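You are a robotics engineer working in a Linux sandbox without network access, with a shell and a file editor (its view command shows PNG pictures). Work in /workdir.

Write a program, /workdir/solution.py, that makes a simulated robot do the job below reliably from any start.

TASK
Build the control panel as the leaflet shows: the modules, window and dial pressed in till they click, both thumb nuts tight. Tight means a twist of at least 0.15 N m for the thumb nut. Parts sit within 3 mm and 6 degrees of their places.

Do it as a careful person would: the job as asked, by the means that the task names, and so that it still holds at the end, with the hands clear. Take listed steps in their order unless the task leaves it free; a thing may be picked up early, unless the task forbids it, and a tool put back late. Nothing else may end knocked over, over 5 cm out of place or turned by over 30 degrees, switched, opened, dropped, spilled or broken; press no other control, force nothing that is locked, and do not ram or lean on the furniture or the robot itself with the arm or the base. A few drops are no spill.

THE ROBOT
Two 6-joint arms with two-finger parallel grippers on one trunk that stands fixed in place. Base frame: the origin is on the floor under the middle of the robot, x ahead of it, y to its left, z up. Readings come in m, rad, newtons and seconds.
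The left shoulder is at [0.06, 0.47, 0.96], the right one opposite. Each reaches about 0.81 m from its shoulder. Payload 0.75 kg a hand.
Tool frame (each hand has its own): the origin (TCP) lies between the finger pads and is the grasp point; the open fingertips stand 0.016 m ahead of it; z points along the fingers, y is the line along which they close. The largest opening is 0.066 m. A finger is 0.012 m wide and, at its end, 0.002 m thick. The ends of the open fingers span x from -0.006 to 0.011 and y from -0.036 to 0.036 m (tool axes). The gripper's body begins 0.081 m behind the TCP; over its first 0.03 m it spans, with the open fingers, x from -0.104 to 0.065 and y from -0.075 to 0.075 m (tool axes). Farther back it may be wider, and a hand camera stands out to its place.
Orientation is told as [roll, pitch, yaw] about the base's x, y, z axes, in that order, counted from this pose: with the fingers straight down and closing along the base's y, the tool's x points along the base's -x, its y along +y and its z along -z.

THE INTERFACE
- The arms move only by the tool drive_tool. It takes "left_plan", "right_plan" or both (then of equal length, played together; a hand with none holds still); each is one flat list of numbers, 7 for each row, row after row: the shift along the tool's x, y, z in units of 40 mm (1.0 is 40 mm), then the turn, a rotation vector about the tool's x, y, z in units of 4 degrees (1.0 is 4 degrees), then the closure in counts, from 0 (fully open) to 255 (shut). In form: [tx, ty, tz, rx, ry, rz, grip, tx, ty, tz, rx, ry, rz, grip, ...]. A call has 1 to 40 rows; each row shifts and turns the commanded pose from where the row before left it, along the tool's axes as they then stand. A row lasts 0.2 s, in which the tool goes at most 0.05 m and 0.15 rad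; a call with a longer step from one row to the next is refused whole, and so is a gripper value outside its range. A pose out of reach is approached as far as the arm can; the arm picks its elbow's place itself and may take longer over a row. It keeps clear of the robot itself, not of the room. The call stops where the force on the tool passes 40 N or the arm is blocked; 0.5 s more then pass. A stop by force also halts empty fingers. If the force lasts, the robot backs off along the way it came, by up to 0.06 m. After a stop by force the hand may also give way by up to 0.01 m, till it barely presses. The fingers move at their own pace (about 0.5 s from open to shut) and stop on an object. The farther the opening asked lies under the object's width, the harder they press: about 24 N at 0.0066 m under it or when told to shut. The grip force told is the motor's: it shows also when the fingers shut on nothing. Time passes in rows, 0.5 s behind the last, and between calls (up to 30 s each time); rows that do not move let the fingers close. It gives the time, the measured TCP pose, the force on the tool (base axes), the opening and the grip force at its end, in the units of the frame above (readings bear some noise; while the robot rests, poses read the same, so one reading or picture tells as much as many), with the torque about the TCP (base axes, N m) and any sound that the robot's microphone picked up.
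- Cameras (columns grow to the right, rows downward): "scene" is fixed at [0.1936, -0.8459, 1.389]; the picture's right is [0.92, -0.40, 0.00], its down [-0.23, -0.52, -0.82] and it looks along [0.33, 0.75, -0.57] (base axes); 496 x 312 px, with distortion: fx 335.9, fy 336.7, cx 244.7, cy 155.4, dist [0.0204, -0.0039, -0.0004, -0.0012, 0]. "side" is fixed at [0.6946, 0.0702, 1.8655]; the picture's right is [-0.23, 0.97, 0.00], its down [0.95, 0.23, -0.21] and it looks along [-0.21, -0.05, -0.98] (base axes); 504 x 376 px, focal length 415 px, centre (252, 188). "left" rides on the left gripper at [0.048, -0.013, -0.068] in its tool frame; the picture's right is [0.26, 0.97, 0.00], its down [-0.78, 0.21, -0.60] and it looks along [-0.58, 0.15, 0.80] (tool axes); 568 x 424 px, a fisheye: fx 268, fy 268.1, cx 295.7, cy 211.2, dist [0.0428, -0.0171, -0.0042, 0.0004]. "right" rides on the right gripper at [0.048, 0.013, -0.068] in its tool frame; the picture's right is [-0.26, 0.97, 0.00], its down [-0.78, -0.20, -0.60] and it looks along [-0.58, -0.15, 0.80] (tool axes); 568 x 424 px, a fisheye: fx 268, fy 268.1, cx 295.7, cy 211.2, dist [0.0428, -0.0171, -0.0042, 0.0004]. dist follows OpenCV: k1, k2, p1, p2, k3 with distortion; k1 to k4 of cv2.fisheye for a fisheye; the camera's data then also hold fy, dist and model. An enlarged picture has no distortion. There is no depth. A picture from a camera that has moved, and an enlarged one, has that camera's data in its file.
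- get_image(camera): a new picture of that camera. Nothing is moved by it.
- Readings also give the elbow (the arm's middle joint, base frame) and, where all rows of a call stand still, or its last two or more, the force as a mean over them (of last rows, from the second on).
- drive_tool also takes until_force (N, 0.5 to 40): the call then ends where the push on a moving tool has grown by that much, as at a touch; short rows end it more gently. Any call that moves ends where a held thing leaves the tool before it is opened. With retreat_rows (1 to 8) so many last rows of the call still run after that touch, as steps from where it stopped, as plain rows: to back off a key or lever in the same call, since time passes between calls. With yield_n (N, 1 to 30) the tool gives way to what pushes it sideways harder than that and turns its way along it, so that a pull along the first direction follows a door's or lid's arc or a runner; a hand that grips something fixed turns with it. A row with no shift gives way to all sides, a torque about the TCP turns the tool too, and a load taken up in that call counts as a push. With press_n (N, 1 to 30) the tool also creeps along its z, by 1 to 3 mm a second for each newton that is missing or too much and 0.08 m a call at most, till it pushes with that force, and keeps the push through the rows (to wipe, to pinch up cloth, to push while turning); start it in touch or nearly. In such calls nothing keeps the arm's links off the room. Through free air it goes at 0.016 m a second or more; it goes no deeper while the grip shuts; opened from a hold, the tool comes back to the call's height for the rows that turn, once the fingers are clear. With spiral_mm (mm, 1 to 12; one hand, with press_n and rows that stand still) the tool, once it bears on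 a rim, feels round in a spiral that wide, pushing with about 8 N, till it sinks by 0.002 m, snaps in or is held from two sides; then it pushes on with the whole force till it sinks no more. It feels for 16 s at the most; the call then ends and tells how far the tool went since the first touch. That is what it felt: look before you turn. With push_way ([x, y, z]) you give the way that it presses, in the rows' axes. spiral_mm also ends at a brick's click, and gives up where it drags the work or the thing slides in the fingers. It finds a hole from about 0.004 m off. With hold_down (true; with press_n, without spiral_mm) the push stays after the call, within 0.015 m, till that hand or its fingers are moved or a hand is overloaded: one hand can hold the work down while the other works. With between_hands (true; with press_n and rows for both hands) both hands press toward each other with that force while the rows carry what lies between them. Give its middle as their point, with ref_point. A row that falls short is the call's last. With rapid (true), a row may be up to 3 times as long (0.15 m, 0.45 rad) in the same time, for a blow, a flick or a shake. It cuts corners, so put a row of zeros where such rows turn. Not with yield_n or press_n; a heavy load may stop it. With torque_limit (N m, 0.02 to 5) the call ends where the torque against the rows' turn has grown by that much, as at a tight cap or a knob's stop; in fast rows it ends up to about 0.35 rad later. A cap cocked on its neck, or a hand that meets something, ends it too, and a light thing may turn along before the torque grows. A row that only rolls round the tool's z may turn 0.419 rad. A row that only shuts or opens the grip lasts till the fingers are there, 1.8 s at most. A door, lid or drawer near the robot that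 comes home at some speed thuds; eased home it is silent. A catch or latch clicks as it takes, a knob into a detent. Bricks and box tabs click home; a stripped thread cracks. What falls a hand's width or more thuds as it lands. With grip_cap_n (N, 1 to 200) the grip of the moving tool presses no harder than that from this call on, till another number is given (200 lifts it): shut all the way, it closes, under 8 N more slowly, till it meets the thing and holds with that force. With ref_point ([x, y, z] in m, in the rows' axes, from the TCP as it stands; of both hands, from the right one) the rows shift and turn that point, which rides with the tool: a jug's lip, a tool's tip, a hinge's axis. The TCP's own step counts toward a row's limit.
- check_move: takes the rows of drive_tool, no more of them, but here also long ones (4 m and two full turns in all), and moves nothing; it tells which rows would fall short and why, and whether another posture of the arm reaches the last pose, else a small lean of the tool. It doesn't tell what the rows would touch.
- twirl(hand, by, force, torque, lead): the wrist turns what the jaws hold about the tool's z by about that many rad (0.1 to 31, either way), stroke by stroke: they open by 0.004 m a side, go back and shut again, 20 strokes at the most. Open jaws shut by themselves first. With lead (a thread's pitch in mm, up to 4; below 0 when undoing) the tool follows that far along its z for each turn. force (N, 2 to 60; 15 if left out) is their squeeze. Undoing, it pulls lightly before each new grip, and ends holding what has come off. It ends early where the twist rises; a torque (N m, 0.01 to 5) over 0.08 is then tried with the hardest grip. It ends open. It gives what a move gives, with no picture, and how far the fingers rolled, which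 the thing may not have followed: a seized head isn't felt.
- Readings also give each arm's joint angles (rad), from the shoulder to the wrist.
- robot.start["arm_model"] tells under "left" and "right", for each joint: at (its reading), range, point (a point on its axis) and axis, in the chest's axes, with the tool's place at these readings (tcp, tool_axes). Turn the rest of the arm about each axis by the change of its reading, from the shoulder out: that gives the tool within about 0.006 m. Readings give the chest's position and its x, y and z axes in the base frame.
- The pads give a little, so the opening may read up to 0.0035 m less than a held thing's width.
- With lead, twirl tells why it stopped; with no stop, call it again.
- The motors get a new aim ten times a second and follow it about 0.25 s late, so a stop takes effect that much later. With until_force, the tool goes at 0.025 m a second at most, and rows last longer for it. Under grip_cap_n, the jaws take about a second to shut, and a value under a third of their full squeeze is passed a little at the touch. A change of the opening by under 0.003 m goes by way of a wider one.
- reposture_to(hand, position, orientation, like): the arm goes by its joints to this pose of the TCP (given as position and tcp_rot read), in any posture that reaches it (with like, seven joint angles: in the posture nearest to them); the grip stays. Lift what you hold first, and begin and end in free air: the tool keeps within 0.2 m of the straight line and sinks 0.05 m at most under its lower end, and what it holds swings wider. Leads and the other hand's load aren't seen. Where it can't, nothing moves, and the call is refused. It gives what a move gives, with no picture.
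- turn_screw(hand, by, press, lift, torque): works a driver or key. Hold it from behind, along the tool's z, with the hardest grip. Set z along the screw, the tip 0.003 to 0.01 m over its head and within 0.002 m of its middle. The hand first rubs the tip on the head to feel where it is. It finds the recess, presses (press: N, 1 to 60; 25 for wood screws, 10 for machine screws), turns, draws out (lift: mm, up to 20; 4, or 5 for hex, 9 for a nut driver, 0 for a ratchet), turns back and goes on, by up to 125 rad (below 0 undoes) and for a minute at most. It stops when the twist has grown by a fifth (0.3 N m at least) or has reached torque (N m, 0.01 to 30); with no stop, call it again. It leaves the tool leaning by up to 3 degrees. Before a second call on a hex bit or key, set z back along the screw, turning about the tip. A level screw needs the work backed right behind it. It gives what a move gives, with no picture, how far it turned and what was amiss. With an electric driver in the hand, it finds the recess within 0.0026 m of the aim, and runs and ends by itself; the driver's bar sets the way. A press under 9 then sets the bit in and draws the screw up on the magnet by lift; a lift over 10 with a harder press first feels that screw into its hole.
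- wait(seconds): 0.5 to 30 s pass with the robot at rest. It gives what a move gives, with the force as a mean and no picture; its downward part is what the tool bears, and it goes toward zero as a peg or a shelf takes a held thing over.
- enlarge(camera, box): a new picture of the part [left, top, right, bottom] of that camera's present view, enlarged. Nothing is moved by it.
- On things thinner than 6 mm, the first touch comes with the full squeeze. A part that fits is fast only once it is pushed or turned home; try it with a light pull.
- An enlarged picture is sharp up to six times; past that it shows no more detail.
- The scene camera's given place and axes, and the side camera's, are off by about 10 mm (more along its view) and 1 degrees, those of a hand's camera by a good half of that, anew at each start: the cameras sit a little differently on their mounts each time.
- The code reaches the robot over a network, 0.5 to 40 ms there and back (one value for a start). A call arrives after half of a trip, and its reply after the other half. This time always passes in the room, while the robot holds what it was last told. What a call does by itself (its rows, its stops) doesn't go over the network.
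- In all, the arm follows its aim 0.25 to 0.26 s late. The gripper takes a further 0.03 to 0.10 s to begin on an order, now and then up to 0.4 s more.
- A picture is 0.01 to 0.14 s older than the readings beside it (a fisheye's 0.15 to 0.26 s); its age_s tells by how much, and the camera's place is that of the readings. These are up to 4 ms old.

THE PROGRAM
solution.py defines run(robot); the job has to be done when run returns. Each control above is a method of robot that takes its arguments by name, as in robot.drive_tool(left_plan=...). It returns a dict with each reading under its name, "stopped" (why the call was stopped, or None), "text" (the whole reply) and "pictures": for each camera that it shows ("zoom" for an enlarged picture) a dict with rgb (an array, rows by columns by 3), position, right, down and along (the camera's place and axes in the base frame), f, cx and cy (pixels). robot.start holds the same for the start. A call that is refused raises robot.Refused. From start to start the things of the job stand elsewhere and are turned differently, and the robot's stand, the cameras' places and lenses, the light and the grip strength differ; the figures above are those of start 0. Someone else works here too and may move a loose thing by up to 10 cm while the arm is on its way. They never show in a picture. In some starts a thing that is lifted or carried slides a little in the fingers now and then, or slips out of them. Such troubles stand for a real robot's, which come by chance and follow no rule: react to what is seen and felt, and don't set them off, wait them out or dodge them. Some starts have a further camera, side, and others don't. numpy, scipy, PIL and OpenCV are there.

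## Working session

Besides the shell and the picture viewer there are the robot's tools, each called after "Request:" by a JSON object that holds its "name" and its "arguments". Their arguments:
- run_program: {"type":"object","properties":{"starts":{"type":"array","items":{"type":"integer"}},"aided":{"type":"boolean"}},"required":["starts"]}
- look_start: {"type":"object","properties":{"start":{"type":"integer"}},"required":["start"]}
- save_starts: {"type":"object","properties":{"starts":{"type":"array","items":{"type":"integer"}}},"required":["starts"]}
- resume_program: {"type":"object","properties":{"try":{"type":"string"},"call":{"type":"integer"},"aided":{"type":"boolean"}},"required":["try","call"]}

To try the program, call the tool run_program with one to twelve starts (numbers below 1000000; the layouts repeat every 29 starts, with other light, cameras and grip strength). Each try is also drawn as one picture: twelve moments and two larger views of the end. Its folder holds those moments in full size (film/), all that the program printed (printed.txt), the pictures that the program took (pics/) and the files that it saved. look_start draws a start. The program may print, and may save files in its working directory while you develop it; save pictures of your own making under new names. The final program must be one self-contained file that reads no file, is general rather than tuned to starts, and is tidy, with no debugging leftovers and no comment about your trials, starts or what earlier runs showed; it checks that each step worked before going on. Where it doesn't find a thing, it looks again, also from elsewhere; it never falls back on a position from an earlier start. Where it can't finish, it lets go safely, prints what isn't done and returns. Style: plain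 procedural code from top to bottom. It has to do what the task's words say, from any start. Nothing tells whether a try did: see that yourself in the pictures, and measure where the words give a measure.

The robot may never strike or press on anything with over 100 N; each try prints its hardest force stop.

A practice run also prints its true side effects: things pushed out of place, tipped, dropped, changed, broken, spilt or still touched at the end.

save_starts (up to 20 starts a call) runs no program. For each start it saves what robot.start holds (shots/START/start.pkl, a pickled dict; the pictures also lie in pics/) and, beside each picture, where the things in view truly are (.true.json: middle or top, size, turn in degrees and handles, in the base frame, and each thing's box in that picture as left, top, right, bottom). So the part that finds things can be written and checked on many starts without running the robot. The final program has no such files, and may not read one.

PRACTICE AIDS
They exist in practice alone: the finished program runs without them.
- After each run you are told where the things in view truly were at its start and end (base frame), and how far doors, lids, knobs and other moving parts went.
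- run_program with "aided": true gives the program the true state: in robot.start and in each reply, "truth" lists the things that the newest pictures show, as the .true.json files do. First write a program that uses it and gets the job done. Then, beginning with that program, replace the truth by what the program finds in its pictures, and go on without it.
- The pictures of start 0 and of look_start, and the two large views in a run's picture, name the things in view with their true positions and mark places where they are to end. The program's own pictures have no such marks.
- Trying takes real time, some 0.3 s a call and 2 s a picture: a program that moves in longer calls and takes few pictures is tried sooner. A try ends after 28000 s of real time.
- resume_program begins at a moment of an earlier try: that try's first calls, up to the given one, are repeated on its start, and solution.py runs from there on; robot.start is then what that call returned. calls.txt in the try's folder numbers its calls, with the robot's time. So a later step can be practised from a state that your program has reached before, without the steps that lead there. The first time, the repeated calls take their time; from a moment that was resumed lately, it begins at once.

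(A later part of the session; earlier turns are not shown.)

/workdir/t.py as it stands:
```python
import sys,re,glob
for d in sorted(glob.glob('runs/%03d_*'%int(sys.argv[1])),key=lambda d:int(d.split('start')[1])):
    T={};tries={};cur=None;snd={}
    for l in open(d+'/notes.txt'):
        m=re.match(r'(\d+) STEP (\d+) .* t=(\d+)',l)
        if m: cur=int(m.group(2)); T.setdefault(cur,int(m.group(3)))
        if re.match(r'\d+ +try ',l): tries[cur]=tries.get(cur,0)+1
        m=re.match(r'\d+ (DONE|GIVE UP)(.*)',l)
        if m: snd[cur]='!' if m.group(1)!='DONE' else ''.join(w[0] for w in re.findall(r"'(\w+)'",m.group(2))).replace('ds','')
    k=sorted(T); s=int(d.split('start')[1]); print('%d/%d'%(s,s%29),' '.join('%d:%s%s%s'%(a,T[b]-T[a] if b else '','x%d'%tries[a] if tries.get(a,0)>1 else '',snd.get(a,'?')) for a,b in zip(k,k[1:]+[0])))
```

Request:
{"name": "run_program", "arguments": {"starts": [145,146,147,149,155,158,159,161,162,165,166,170]}}

```text
start 145: the program ran to its end; ended at 1820 s after 1412 calls; force stops 0; side effects: none; picture: runs/038_start145/film.png
truly, at the start (base frame, m): panel housing middle [0.563, -0.037, 0.771], turned -90.0 degrees; circuit board middle [0.428, -0.032, 0.767], turned -90.0 degrees; grey push button middle [0.626, 0.17, 0.764], turned -28.0 degrees; grey push button middle [0.544, 0.382, 0.764], turned 131.0 degrees; grey push button middle [0.455, 0.277, 0.764], turned 24.0 degrees; grey push button middle [0.357, -0.049, 0.764], turned 39.0 degrees; green push button middle [0.662, 0.247, 0.764], turned -108.0 degrees; red push button middle [0.516, 0.326, 0.764], turned -27.0 degrees; light ring middle [0.507, 0.437, 0.745], turned -107.0 degrees; fascia middle [0.529, -0.285, 0.764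], turned 0.0 degrees; display module middle [0.373, 0.17, 0.758], turned -44.0 degrees; selector switch middle [0.516, 0.201, 0.767], turned -139.0 degrees; relay middle [0.59, 0.329, 0.757], turned -56.0 degrees; relay middle [0.645, 0.345, 0.757], turned 70.0 degrees; coding plug middle [0.554, 0.434, 0.749], turned -11.0 degrees; buzzer middle [0.41, 0.406, 0.756], turned 9.0 degrees
truly, at the end (base frame, m): panel housing middle [0.522, -0.193, 0.771], turned -90.0 degrees; circuit board middle [0.521, -0.193, 0.766], turned -90.0 degrees; grey push button middle [0.497, -0.197, 0.774], turned -106.0 degrees; grey push button middle [0.496, -0.253, 0.774], turned 8.0 degrees; grey push button middle [0.496, -0.224, 0.774], turned -104.0 degrees; grey push button middle [0.497, -0.168, 0.774], turned -92.0 degrees; green push button middle [0.496, -0.287, 0.774], turned 161.0 degrees; red push button middle [0.544, -0.293, 0.774], turned -122.0 degrees; light ring middle [0.522, -0.108, 0.776], turned 135.0 degrees; fascia middle [0.522, -0.193, 0.775], turned -90.0 degrees; display module middle [0.541, -0.225, 0.768], turned -90.0 degrees; selector switch middle [0.522, -0.108, 0.777], turned -180.0 degrees; relay middle [0.549, -0.071, 0.767], turned -90.0 degrees; relay middle [0.495, -0.071, 0.767], turned 90.0 degrees; coding plug middle [0.493, -0.317, 0.767], turned -90.0 degrees; buzzer middle [0.492, -0.139, 0.766], turned 137.0 degrees
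The control panel is built.

start 146: the program ran to its end; ended at 2217 s after 1759 calls; force stops 0; side effects: none; picture: runs/038_start146/film.png
truly, at the start (base frame, m): panel housing middle [0.584, -0.002, 0.771], turned 89.0 degrees; circuit board middle [0.422, -0.03, 0.767], turned -90.0 degrees; grey push button middle [0.61, 0.194, 0.764], turned 119.0 degrees; grey push button middle [0.369, 0.274, 0.764], turned -46.0 degrees; grey push button middle [0.417, 0.253, 0.764], turned 50.0 degrees; grey push button middle [0.674, 0.267, 0.764], turned -35.0 degrees; green push button middle [0.667, 0.33, 0.764], turned -112.0 degrees; red push button middle [0.339, 0.113, 0.764], turned -12.0 degrees; light ring middle [0.618, 0.306, 0.754], turned -3.0 degrees; fascia middle [0.595, -0.362, 0.755], turned -90.0 degrees; display module middle [0.588, 0.398, 0.758], turned 94.0 degrees; selector switch middle [0.474, 0.47, 0.758], turned -33.0 degrees; relay middle [0.497, 0.1, 0.757], turned -96.0 degrees; relay middle [0.398, 0.404, 0.757], turned -155.0 degrees; coding plug middle [0.487, 0.141, 0.757], turned 66.0 degrees; buzzer middle [0.475, 0.403, 0.756], turned -10.0 degrees
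truly, at the end (base frame, m): panel housing middle [0.521, -0.006, 0.771], turned 90.0 degrees; circuit board middle [0.521, -0.006, 0.766], turned 91.0 degrees; grey push button middle [0.546, -0.029, 0.774], turned 128.0 degrees; grey push button middle [0.545, 0.055, 0.774], turned 18.0 degrees; grey push button middle [0.545, 0.027, 0.774], turned 178.0 degrees; grey push button middle [0.546, -0.001, 0.774], turned 27.0 degrees; green push button middle [0.545, 0.089, 0.774], turned -9.0 degrees; red push button middle [0.498, 0.094, 0.774], turned -49.0 degrees; light ring middle [0.521, -0.09, 0.776], turned -103.0 degrees; fascia middle [0.522, -0.006, 0.775], turned 90.0 degrees; display module middle [0.5, 0.026, 0.768], turned 90.0 degrees; selector switch middle [0.521, -0.091, 0.777], turned -90.0 degrees; relay middle [0.495, -0.128, 0.767], turned 90.0 degrees; relay middle [0.549, -0.127, 0.767], turned 91.0 degrees; coding plug middle [0.547, 0.119, 0.767], turned 90.0 degrees; buzzer middle [0.55, -0.059, 0.766], turned -56.0 degrees
The control panel is built.

start 147: the program ran to its end; ended at 1807 s after 1428 calls; force stops 0; side effects: none; picture: runs/038_start147/film.png
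truly, at the start (base frame, m): panel housing middle [0.557, -0.035, 0.771], turned -90.0 degrees; circuit board middle [0.427, 0.0, 0.767], turned 83.0 degrees; grey push button middle [0.563, 0.401, 0.764], turned -154.0 degrees; grey push button middle [0.569, 0.255, 0.764], turned 50.0 degrees; grey push button middle [0.352, 0.352, 0.764], turned 137.0 degrees; grey push button middle [0.423, 0.394, 0.764], turned 166.0 degrees; green push button middle [0.338, -0.016, 0.764], turned -42.0 degrees; red push button middle [0.623, 0.293, 0.764], turned -62.0 degrees; light ring middle [0.4, 0.447, 0.745], turned -97.0 degrees; fascia middle [0.633, -0.39, 0.761], turned 49.0 degrees; display module middle [0.379, 0.212, 0.758], turned 30.0 degrees; selector switch middle [0.555, 0.158, 0.767], turned 48.0 degrees; relay middle [0.493, 0.24, 0.757], turned 93.0 degrees; relay middle [0.516, 0.358, 0.757], turned 36.0 degrees; coding plug middle [0.615, 0.182, 0.757], turned 11.0 degrees; buzzer middle [0.502, 0.18, 0.756], turned -104.0 degrees
truly, at the end (base frame, m): panel housing middle [0.511, -0.198, 0.771], turned -92.0 degrees; circuit board middle [0.512, -0.197, 0.766], turned -92.0 degrees; grey push button middle [0.485, -0.257, 0.774], turned 91.0 degrees; grey push button middle [0.487, -0.172, 0.774], turned -40.0 degrees; grey push button middle [0.486, -0.201, 0.774], turned 20.0 degrees; grey push button middle [0.486, -0.228, 0.774], turned 40.0 degrees; green push button middle [0.484, -0.29, 0.774], turned -163.0 degrees; red push button middle [0.531, -0.298, 0.774], turned -133.0 degrees; light ring middle [0.514, -0.113, 0.776], turned 174.0 degrees; fascia middle [0.511, -0.198, 0.775], turned -91.0 degrees; display module middle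 [0.531, -0.23, 0.768], turned -91.0 degrees; selector switch middle [0.514, -0.112, 0.777], turned -1.0 degrees; relay middle [0.542, -0.076, 0.767], turned 89.0 degrees; relay middle [0.488, -0.075, 0.767], turned -92.0 degrees; coding plug middle [0.48, -0.321, 0.767], turned -92.0 degrees; buzzer middle [0.484, -0.143, 0.766], turned 113.0 degrees
The control panel is built.

start 149: the program ran to its end; ended at 1624 s after 1317 calls; force stops 0; side effects: none; picture: runs/038_start149/film.png
truly, at the start (base frame, m): panel housing middle [0.572, -0.025, 0.771], turned -92.0 degrees; circuit board middle [0.437, -0.016, 0.767], turned -92.0 degrees; grey push button middle [0.366, -0.008, 0.764], turned 170.0 degrees; grey push button middle [0.369, 0.042, 0.764], turned 118.0 degrees; grey push button middle [0.661, 0.294, 0.764], turned 94.0 degrees; grey push button middle [0.459, 0.244, 0.764], turned -112.0 degrees; green push button middle [0.634, 0.178, 0.764], turned -139.0 degrees; red push button middle [0.378, 0.291, 0.764], turned -97.0 degrees; light ring middle [0.451, 0.416, 0.754], turned 132.0 degrees; fascia middle [0.666, -0.37, 0.76], turned 167.0 degrees; display module middle [0.414, 0.215, 0.758], turned -92.0 degrees; selector switch middle [0.381, 0.37, 0.767], turned -102.0 degrees; relay middle [0.611, 0.322, 0.757], turned 55.0 degrees; relay middle [0.662, 0.263, 0.757], turned 167.0 degrees; coding plug middle [0.566, 0.369, 0.757], turned 104.0 degrees; buzzer middle [0.502, 0.418, 0.756], turned 74.0 degrees
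truly, at the end (base frame, m): panel housing middle [0.546, -0.207, 0.771], turned -89.0 degrees; circuit board middle [0.546, -0.207, 0.766], turned -89.0 degrees; grey push button middle [0.521, -0.184, 0.774], turned 153.0 degrees; grey push button middle [0.522, -0.212, 0.774], turned 10.0 degrees; grey push button middle [0.522, -0.268, 0.774], turned 151.0 degrees; grey push button middle [0.522, -0.24, 0.774], turned -172.0 degrees; green push button middle [0.523, -0.301, 0.774], turned -164.0 degrees; red push button middle [0.57, -0.307, 0.774], turned -128.0 degrees; light ring middle [0.545, -0.122, 0.776], turned -150.0 degrees; fascia middle [0.547, -0.207, 0.775], turned -89.0 degrees; display module middle [0.567, -0.239, 0.768], turned -89.0 degrees; selector switch middle [0.545, -0.122, 0.777], turned 92.0 degrees; relay middle [0.517, -0.086, 0.767], turned 91.0 degrees; relay middle [0.571, -0.085, 0.767], turned -89.0 degrees; coding plug middle [0.521, -0.332, 0.767], turned 91.0 degrees; buzzer middle [0.516, -0.154, 0.766], turned 163.0 degrees
The control panel is built.

start 155: the program ran to its end; ended at 1614 s after 1278 calls; force stops 0; side effects: none; picture: runs/038_start155/film.png
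truly, at the start (base frame, m): panel housing middle [0.557, -0.035, 0.771], turned -90.0 degrees; circuit board middle [0.422, -0.03, 0.767], turned -90.0 degrees; grey push button middle [0.47, 0.32, 0.764], turned 127.0 degrees; grey push button middle [0.638, 0.109, 0.764], turned -119.0 degrees; grey push button middle [0.666, 0.276, 0.764], turned 16.0 degrees; grey push button middle [0.348, 0.286, 0.764], turned 142.0 degrees; green push button middle [0.466, 0.367, 0.764], turned 11.0 degrees; red push button middle [0.524, 0.33, 0.764], turned 89.0 degrees; light ring middle [0.472, 0.428, 0.75], turned 174.0 degrees; fascia middle [0.522, -0.283, 0.764], turned 0.0 degrees; display module middle [0.403, 0.176, 0.758], turned 119.0 degrees; selector switch middle [0.627, 0.34, 0.767], turned 8.0 degrees; relay middle [0.559, 0.4, 0.757], turned -167.0 degrees; relay middle [0.651, 0.204, 0.757], turned 58.0 degrees; coding plug middle [0.366, 0.345, 0.757], turned 77.0 degrees; buzzer middle [0.415, 0.429, 0.747], turned 0.0 degrees
truly, at the end (base frame, m): panel housing middle [0.516, -0.192, 0.771], turned -89.0 degrees; circuit board middle [0.516, -0.192, 0.766], turned -89.0 degrees; grey push button middle [0.493, -0.252, 0.774], turned 44.0 degrees; grey push button middle [0.49, -0.169, 0.774], turned -141.0 degrees; grey push button middle [0.491, -0.196, 0.774], turned -60.0 degrees; grey push button middle [0.492, -0.224, 0.774], turned 85.0 degrees; green push button middle [0.493, -0.286, 0.774], turned -43.0 degrees; red push button middle [0.54, -0.292, 0.774], turned 51.0 degrees; light ring middle [0.514, -0.107, 0.776], turned -170.0 degrees; fascia middle [0.517, -0.192, 0.775], turned -89.0 degrees; display module middle [0.537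, -0.224, 0.768], turned -89.0 degrees; selector switch middle [0.514, -0.107, 0.777], turned 1.0 degrees; relay middle [0.487, -0.071, 0.767], turned -89.0 degrees; relay middle [0.541, -0.069, 0.767], turned 91.0 degrees; coding plug middle [0.491, -0.317, 0.767], turned -89.0 degrees; buzzer middle [0.486, -0.139, 0.766], turned 8.0 degrees
The control panel is built.

start 158: the program ran to its end; ended at 1885 s after 1397 calls; force stops 0; side effects: none; picture: runs/038_start158/film.png
truly, at the start (base frame, m): panel housing middle [0.507, -0.106, 0.771], turned -89.0 degrees; circuit board middle [0.372, -0.102, 0.767], turned -89.0 degrees; grey push button middle [0.405, 0.162, 0.764], turned 79.0 degrees; grey push button middle [0.33, 0.315, 0.764], turned 174.0 degrees; grey push button middle [0.462, 0.387, 0.755], turned 25.0 degrees; grey push button middle [0.325, 0.283, 0.764], turned 75.0 degrees; green push button middle [0.291, 0.115, 0.764], turned 76.0 degrees; red push button middle [0.586, 0.028, 0.764], turned -105.0 degrees; light ring middle [0.531, 0.26, 0.754], turned -22.0 degrees; fascia middle [0.475, -0.354, 0.764], turned 1.0 degrees; display module middle [0.423, 0.319, 0.758], turned 7.0 degrees; selector switch middle [0.409, 0.216, 0.767], turned -135.0 degrees; relay middle [0.593, 0.172, 0.757], turned -48.0 degrees; relay middle [0.309, 0.167, 0.757], turned -119.0 degrees; coding plug middle [0.582, 0.305, 0.757], turned -64.0 degrees; buzzer middle [0.592, 0.122, 0.756], turned 48.0 degrees
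truly, at the end (base frame, m): panel housing middle [0.469, -0.063, 0.771], turned -88.0 degrees; circuit board middle [0.468, -0.062, 0.766], turned -88.0 degrees; grey push button middle [0.443, -0.039, 0.774], turned 3.0 degrees; grey push button middle [0.445, -0.095, 0.774], turned 85.0 degrees; grey push button middle [0.446, -0.123, 0.774], turned -102.0 degrees; grey push button middle [0.443, -0.067, 0.774], turned 31.0 degrees; green push button middle [0.447, -0.157, 0.774], turned -18.0 degrees; red push button middle [0.494, -0.161, 0.774], turned 141.0 degrees; light ring middle [0.465, 0.023, 0.776], turned 18.0 degrees; fascia middle [0.468, -0.062, 0.775], turned -88.0 degrees; display module middle [0.49, -0.094, 0.768], turned -88.0 degrees; selector switch middle [0.465, 0.022, 0.777], turned -178.0 degrees; relay middle [0.491, 0.06, 0.767], turned -88.0 degrees; relay middle [0.437, 0.058, 0.767], turned -89.0 degrees; coding plug middle [0.445, -0.187, 0.767], turned -88.0 degrees; buzzer middle [0.437, -0.01, 0.766], turned -38.0 degrees
The control panel is built.

start 159: the program ran to its end; ended at 2143 s after 1690 calls; force stops 0; side effects: none; picture: runs/038_start159/film.png
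truly, at the start (base frame, m): panel housing middle [0.58, -0.028, 0.771], turned -91.0 degrees; circuit board middle [0.445, -0.022, 0.767], turned -91.0 degrees; grey push button middle [0.448, 0.212, 0.764], turned -47.0 degrees; grey push button middle [0.446, 0.256, 0.764], turned 42.0 degrees; grey push button middle [0.433, 0.299, 0.764], turned -43.0 degrees; grey push button middle [0.466, 0.152, 0.764], turned 5.0 degrees; green push button middle [0.461, 0.383, 0.764], turned 98.0 degrees; red push button middle [0.557, 0.388, 0.764], turned 103.0 degrees; light ring middle [0.684, 0.35, 0.754], turned 79.0 degrees; fascia middle [0.622, -0.39, 0.759], turned 94.0 degrees; display module middle [0.401, 0.167, 0.758], turned 169.0 degrees; selector switch middle [0.629, 0.413, 0.767], turned -142.0 degrees; relay middle [0.589, 0.216, 0.757], turned 93.0 degrees; relay middle [0.367, 0.303, 0.757], turned -122.0 degrees; coding plug middle [0.472, 0.418, 0.757], turned 74.0 degrees; buzzer middle [0.625, 0.315, 0.756], turned 143.0 degrees
truly, at the end (base frame, m): panel housing middle [0.537, 0.011, 0.771], turned -91.0 degrees; circuit board middle [0.537, 0.012, 0.766], turned -91.0 degrees; grey push button middle [0.511, 0.008, 0.774], turned -149.0 degrees; grey push button middle [0.511, -0.019, 0.774], turned -11.0 degrees; grey push button middle [0.51, -0.047, 0.774], turned -16.0 degrees; grey push button middle [0.512, 0.036, 0.774], turned -74.0 degrees; green push button middle [0.51, -0.082, 0.774], turned 79.0 degrees; red push button middle [0.557, -0.088, 0.774], turned 34.0 degrees; light ring middle [0.538, 0.097, 0.776], turned 1.0 degrees; fascia middle [0.537, 0.012, 0.775], turned -91.0 degrees; display module middle [0.556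, -0.02, 0.768], turned -91.0 degrees; selector switch middle [0.538, 0.097, 0.777], turned 179.0 degrees; relay middle [0.566, 0.133, 0.767], turned 90.0 degrees; relay middle [0.512, 0.134, 0.767], turned -91.0 degrees; coding plug middle [0.507, -0.112, 0.767], turned -90.0 degrees; buzzer middle [0.509, 0.066, 0.766], turned -69.0 degrees
The control panel is built.

start 161: the program ran to its end; ended at 1575 s after 1255 calls; force stops 0; side effects: none; picture: runs/038_start161/film.png
truly, at the start (base frame, m): panel housing middle [0.525, -0.011, 0.771], turned -93.0 degrees; circuit board middle [0.373, -0.065, 0.767], turned -93.0 degrees; grey push button middle [0.619, 0.025, 0.764], turned 128.0 degrees; grey push button middle [0.422, 0.314, 0.764], turned 172.0 degrees; grey push button middle [0.612, 0.346, 0.764], turned -97.0 degrees; grey push button middle [0.427, 0.281, 0.764], turned 172.0 degrees; green push button middle [0.417, 0.393, 0.764], turned -40.0 degrees; red push button middle [0.63, 0.089, 0.764], turned 4.0 degrees; light ring middle [0.483, 0.398, 0.754], turned 45.0 degrees; fascia middle [0.632, -0.347, 0.763], turned -28.0 degrees; display module middle [0.404, 0.132, 0.758], turned -171.0 degrees; selector switch middle [0.351, 0.375, 0.767], turned -31.0 degrees; relay middle [0.403, 0.248, 0.757], turned -115.0 degrees; relay middle [0.326, 0.324, 0.757], turned 74.0 degrees; coding plug middle [0.386, 0.441, 0.757], turned 1.0 degrees; buzzer middle [0.638, 0.296, 0.756], turned 62.0 degrees
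truly, at the end (base frame, m): panel housing middle [0.496, -0.007, 0.771], turned -95.0 degrees; circuit board middle [0.496, -0.007, 0.766], turned -95.0 degrees; grey push button middle [0.474, 0.019, 0.774], turned 78.0 degrees; grey push button middle [0.465, -0.065, 0.774], turned 93.0 degrees; grey push button middle [0.468, -0.037, 0.774], turned -164.0 degrees; grey push button middle [0.471, -0.009, 0.774], turned 76.0 degrees; green push button middle [0.462, -0.099, 0.774], turned -89.0 degrees; red push button middle [0.509, -0.109, 0.774], turned -110.0 degrees; light ring middle [0.505, 0.077, 0.776], turned 8.0 degrees; fascia middle [0.497, -0.007, 0.775], turned -95.0 degrees; display module middle [0.513, -0.041, 0.768], turned -95.0 degrees; selector switch middle [0.504, 0.077, 0.777], turned -96.0 degrees; relay middle [0.535, 0.112, 0.767], turned -96.0 degrees; relay middle [0.481, 0.117, 0.767], turned 84.0 degrees; coding plug middle [0.457, -0.128, 0.767], turned -96.0 degrees; buzzer middle [0.472, 0.049, 0.766], turned 85.0 degrees
The control panel is built.

start 162: the program ran to its end; ended at 1804 s after 1309 calls; force stops 0; side effects: none; picture: runs/038_start162/film.png
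truly, at the start (base frame, m): panel housing middle [0.507, -0.185, 0.771], turned -90.0 degrees; circuit board middle [0.352, -0.184, 0.767], turned 95.0 degrees; grey push button middle [0.405, 0.219, 0.764], turned -172.0 degrees; grey push button middle [0.499, 0.261, 0.764], turned 16.0 degrees; grey push button middle [0.404, 0.059, 0.764], turned -15.0 degrees; grey push button middle [0.575, 0.073, 0.764], turned -69.0 degrees; green push button middle [0.285, 0.012, 0.764], turned -42.0 degrees; red push button middle [0.553, 0.279, 0.755], turned -19.0 degrees; light ring middle [0.512, 0.207, 0.754], turned -121.0 degrees; fascia middle [0.626, -0.536, 0.755], turned -119.0 degrees; display module middle [0.38, 0.007, 0.758], turned 15.0 degrees; selector switch middle [0.3, 0.206, 0.767], turned 124.0 degrees; relay middle [0.336, 0.126, 0.757], turned -44.0 degrees; relay middle [0.577, 0.155, 0.757], turned -98.0 degrees; coding plug middle [0.543, 0.001, 0.757], turned -49.0 degrees; buzzer middle [0.585, 0.197, 0.756], turned -119.0 degrees
truly, at the end (base frame, m): panel housing middle [0.476, -0.235, 0.771], turned -91.0 degrees; circuit board middle [0.476, -0.235, 0.766], turned -91.0 degrees; grey push button middle [0.45, -0.266, 0.774], turned 110.0 degrees; grey push button middle [0.45, -0.294, 0.774], turned -67.0 degrees; grey push button middle [0.451, -0.21, 0.774], turned -46.0 degrees; grey push button middle [0.451, -0.238, 0.774], turned 179.0 degrees; green push button middle [0.449, -0.328, 0.774], turned 175.0 degrees; red push button middle [0.496, -0.335, 0.774], turned -72.0 degrees; light ring middle [0.478, -0.149, 0.776], turned -115.0 degrees; fascia middle [0.476, -0.235, 0.775], turned -91.0 degrees; display module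 middle [0.495, -0.267, 0.768], turned -91.0 degrees; selector switch middle [0.478, -0.15, 0.777], turned -2.0 degrees; relay middle [0.452, -0.112, 0.767], turned -92.0 degrees; relay middle [0.506, -0.113, 0.767], turned -91.0 degrees; coding plug middle [0.445, -0.358, 0.767], turned -91.0 degrees; buzzer middle [0.448, -0.18, 0.766], turned 152.0 degrees
The control panel is built.

start 165: the program ran to its end; ended at 1671 s after 1280 calls; force stops 0; side effects: none; picture: runs/038_start165/film.png
truly, at the start (base frame, m): panel housing middle [0.557, -0.035, 0.771], turned -90.0 degrees; circuit board middle [0.403, -0.098, 0.767], turned 101.0 degrees; grey push button middle [0.636, 0.338, 0.764], turned 68.0 degrees; grey push button middle [0.385, 0.407, 0.764], turned 92.0 degrees; grey push button middle [0.442, 0.142, 0.764], turned -130.0 degrees; grey push button middle [0.485, 0.408, 0.764], turned -57.0 degrees; green push button middle [0.551, 0.153, 0.764], turned -130.0 degrees; red push button middle [0.342, 0.193, 0.764], turned 41.0 degrees; light ring middle [0.571, 0.321, 0.754], turned 36.0 degrees; fascia middle [0.65, -0.433, 0.758], turned -76.0 degrees; display module middle [0.434, 0.218, 0.758], turned -166.0 degrees; selector switch middle [0.539, 0.43, 0.762], turned -84.0 degrees; relay middle [0.504, 0.22, 0.757], turned 112.0 degrees; relay middle [0.452, 0.262, 0.757], turned -2.0 degrees; coding plug middle [0.605, 0.264, 0.757], turned 158.0 degrees; buzzer middle [0.436, 0.294, 0.756], turned 120.0 degrees
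truly, at the end (base frame, m): panel housing middle [0.514, -0.023, 0.771], turned -90.0 degrees; circuit board middle [0.513, -0.022, 0.766], turned -90.0 degrees; grey push button middle [0.489, -0.026, 0.774], turned -50.0 degrees; grey push button middle [0.489, -0.082, 0.774], turned 111.0 degrees; grey push button middle [0.489, 0.002, 0.774], turned 169.0 degrees; grey push button middle [0.489, -0.054, 0.774], turned -91.0 degrees; green push button middle [0.488, -0.116, 0.774], turned -70.0 degrees; red push button middle [0.535, -0.122, 0.774], turned 39.0 degrees; light ring middle [0.514, 0.063, 0.776], turned 72.0 degrees; fascia middle [0.514, -0.023, 0.775], turned -90.0 degrees; display module middle [0.533, -0.054, 0.768], turned -90.0 degrees; selector switch middle [0.513, 0.063, 0.777], turned 90.0 degrees; relay middle [0.54, 0.1, 0.767], turned -90.0 degrees; relay middle [0.486, 0.1, 0.767], turned 90.0 degrees; coding plug middle [0.485, -0.146, 0.767], turned 90.0 degrees; buzzer middle [0.484, 0.032, 0.766], turned -164.0 degrees
The control panel is built.

start 166: the program ran to its end; ended at 1871 s after 1393 calls; force stops 0; side effects: none; picture: runs/038_start166/film.png
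truly, at the start (base frame, m): panel housing middle [0.514, -0.065, 0.771], turned -84.0 degrees; circuit board middle [0.324, -0.038, 0.767], turned 80.0 degrees; grey push button middle [0.51, 0.358, 0.764], turned -124.0 degrees; grey push button middle [0.575, 0.248, 0.764], turned 144.0 degrees; grey push button middle [0.359, 0.273, 0.764], turned -14.0 degrees; grey push button middle [0.478, 0.207, 0.764], turned 43.0 degrees; green push button middle [0.312, 0.327, 0.764], turned 110.0 degrees; red push button middle [0.336, 0.219, 0.764], turned -10.0 degrees; light ring middle [0.597, 0.298, 0.754], turned -180.0 degrees; fascia middle [0.445, -0.303, 0.764], turned 0.0 degrees; display module middle [0.306, 0.165, 0.758], turned 16.0 degrees; selector switch middle [0.322, 0.381, 0.767], turned -55.0 degrees; relay middle [0.377, 0.393, 0.757], turned -111.0 degrees; relay middle [0.452, 0.176, 0.757], turned -2.0 degrees; coding plug middle [0.417, 0.104, 0.757], turned 55.0 degrees; buzzer middle [0.457, 0.383, 0.756], turned -34.0 degrees
truly, at the end (base frame, m): panel housing middle [0.488, -0.067, 0.771], turned -80.0 degrees; circuit board middle [0.488, -0.067, 0.766], turned -80.0 degrees; grey push button middle [0.473, -0.13, 0.774], turned 121.0 degrees; grey push button middle [0.464, -0.075, 0.774], turned 119.0 degrees; grey push button middle [0.469, -0.103, 0.774], turned -76.0 degrees; grey push button middle [0.459, -0.047, 0.774], turned -28.0 degrees; green push button middle [0.48, -0.164, 0.774], turned 47.0 degrees; red push button middle [0.527, -0.162, 0.774], turned -69.0 degrees; light ring middle [0.474, 0.017, 0.776], turned 176.0 degrees; fascia middle [0.488, -0.066, 0.775], turned -80.0 degrees; display module middle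 [0.513, -0.095, 0.768], turned -80.0 degrees; selector switch middle [0.473, 0.017, 0.777], turned 100.0 degrees; relay middle [0.44, 0.049, 0.767], turned 100.0 degrees; relay middle [0.494, 0.058, 0.767], turned -80.0 degrees; coding plug middle [0.482, -0.194, 0.767], turned -80.0 degrees; buzzer middle [0.45, -0.019, 0.766], turned 44.0 degrees
The control panel is built.

start 170: the program ran to its end; ended at 1636 s after 1296 calls; force stops 0; side effects: none; picture: runs/038_start170/film.png
truly, at the start (base frame, m): panel housing middle [0.54, 0.017, 0.771], turned -86.0 degrees; circuit board middle [0.405, 0.013, 0.767], turned -86.0 degrees; grey push button middle [0.597, 0.262, 0.764], turned 166.0 degrees; grey push button middle [0.309, 0.165, 0.764], turned 151.0 degrees; grey push button middle [0.608, 0.179, 0.764], turned 130.0 degrees; grey push button middle [0.317, 0.341, 0.764], turned 163.0 degrees; green push button middle [0.62, 0.063, 0.764], turned -116.0 degrees; red push button middle [0.559, 0.196, 0.764], turned -146.0 degrees; light ring middle [0.443, 0.442, 0.754], turned 17.0 degrees; fascia middle [0.704, -0.33, 0.761], turned -136.0 degrees; display module middle [0.402, 0.384, 0.758], turned 10.0 degrees; selector switch middle [0.377, 0.311, 0.767], turned 12.0 degrees; relay middle [0.397, 0.213, 0.757], turned -161.0 degrees; relay middle [0.401, 0.48, 0.747], turned -1.0 degrees; coding plug middle [0.322, 0.203, 0.757], turned 177.0 degrees; buzzer middle [0.515, 0.362, 0.756], turned 12.0 degrees
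truly, at the end (base frame, m): panel housing middle [0.507, -0.012, 0.771], turned -84.0 degrees; circuit board middle [0.507, -0.011, 0.766], turned -84.0 degrees; grey push button middle [0.486, -0.046, 0.774], turned 94.0 degrees; grey push button middle [0.483, -0.018, 0.774], turned 82.0 degrees; grey push button middle [0.48, 0.01, 0.774], turned 77.0 degrees; grey push button middle [0.488, -0.073, 0.774], turned 89.0 degrees; green push button middle [0.492, -0.108, 0.774], turned -164.0 degrees; red push button middle [0.539, -0.109, 0.774], turned 174.0 degrees; light ring middle [0.499, 0.073, 0.776], turned -23.0 degrees; fascia middle [0.508, -0.012, 0.775], turned -84.0 degrees; display module middle [0.53, -0.041, 0.768], turned -84.0 degrees; selector switch middle [0.499, 0.073, 0.777], turned -84.0 degrees; relay middle [0.522, 0.113, 0.767], turned -85.0 degrees; relay middle [0.468, 0.107, 0.767], turned -84.0 degrees; coding plug middle [0.492, -0.138, 0.767], turned -84.0 degrees; buzzer middle [0.473, 0.039, 0.766], turned 61.0 degrees
The control panel is built.
```

```bash
cd /workdir; cp -r src src_038; cp solution.py solution_038.py; python3 t.py 38 | cut -c1-220
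```

```text
145/0 0:79 1:85 2:57 3:36 4:220x2 5:75 6:43 7:58 8:52 9:66 10:64 11:71 12:61 13:47x2 14:63 15:233 16:236 17:87 18:
146/1 0:132 1:79 2:72 3:64 4:33 5:68 6:73 7:76 8:82 9:69 10:54 11:105 12:31 13:86x4 14:87 15:256 16:225 17:67 18:x14
147/2 0:89 1:91 2:61 3:61 4:92 5:74 6:101 7:70 8:73 9:65 10:70 11:38 12:64 13:70 14:54 15:204 16:202 17:65 18:ps
149/4 0:52 1:105 2:62 3:32 4:65 5:39 6:25 7:42 8:41 9:67 10:76 11:67 12:64 13:42 14:56 15:261 16:240 17:53 18:
155/10 0:53 1:99 2:66 3:76 4:78 5:75 6:30 7:36 8:37 9:78 10:67 11:61 12:63 13:41 14:53 15:239 16:232 17:51 18:
158/13 0:64 1:43 2:59 3:333 4:71 5:72 6:33 7:32 8:66 9:74 10:66 11:46 12:73 13:35 14:62 15:254 16:215 17:79 18:
159/14 0:60 1:87 2:89 3:67 4:79 5:193x8ps 6:36 7:47 8:49 9:69 10:79 11:62 12:66 13:108x4ps 14:78 15:245 16:223 17:216 18:
161/16 0:53 1:59 2:65 3:32 4:64 5:37 6:25 7:33 8:35 9:60 10:125 11:60 12:65 13:59x4 14:85 15:234 16:204 17:91 18:
162/17 0:94x2 1:72 2:197x2 3:66 4:75 5:71 6:63 7:36 8:66 9:71 10:64 11:40 12:62 13:71 14:55 15:242 16:195 17:72 18:
165/20 0:81 1:65 2:70 3:34 4:65 5:40 6:39 7:34 8:80 9:71 10:70 11:62 12:67 13:40 14:56 15:263 16:210 17:91 18:
166/21 0:61 1:59 2:208 3:36 4:67 5:34 6:54 7:62 8:73 9:71 10:78 11:61 12:61 13:76x4 14:55 15:251 16:204 17:177 18:
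170/25 0:69 1:52 2:34 3:29 4:143 5:35 6:102 7:39 8:43 9:32 10:59 11:45 12:68 13:62x4 14:71 15:242 16:221 17:91 18:
```

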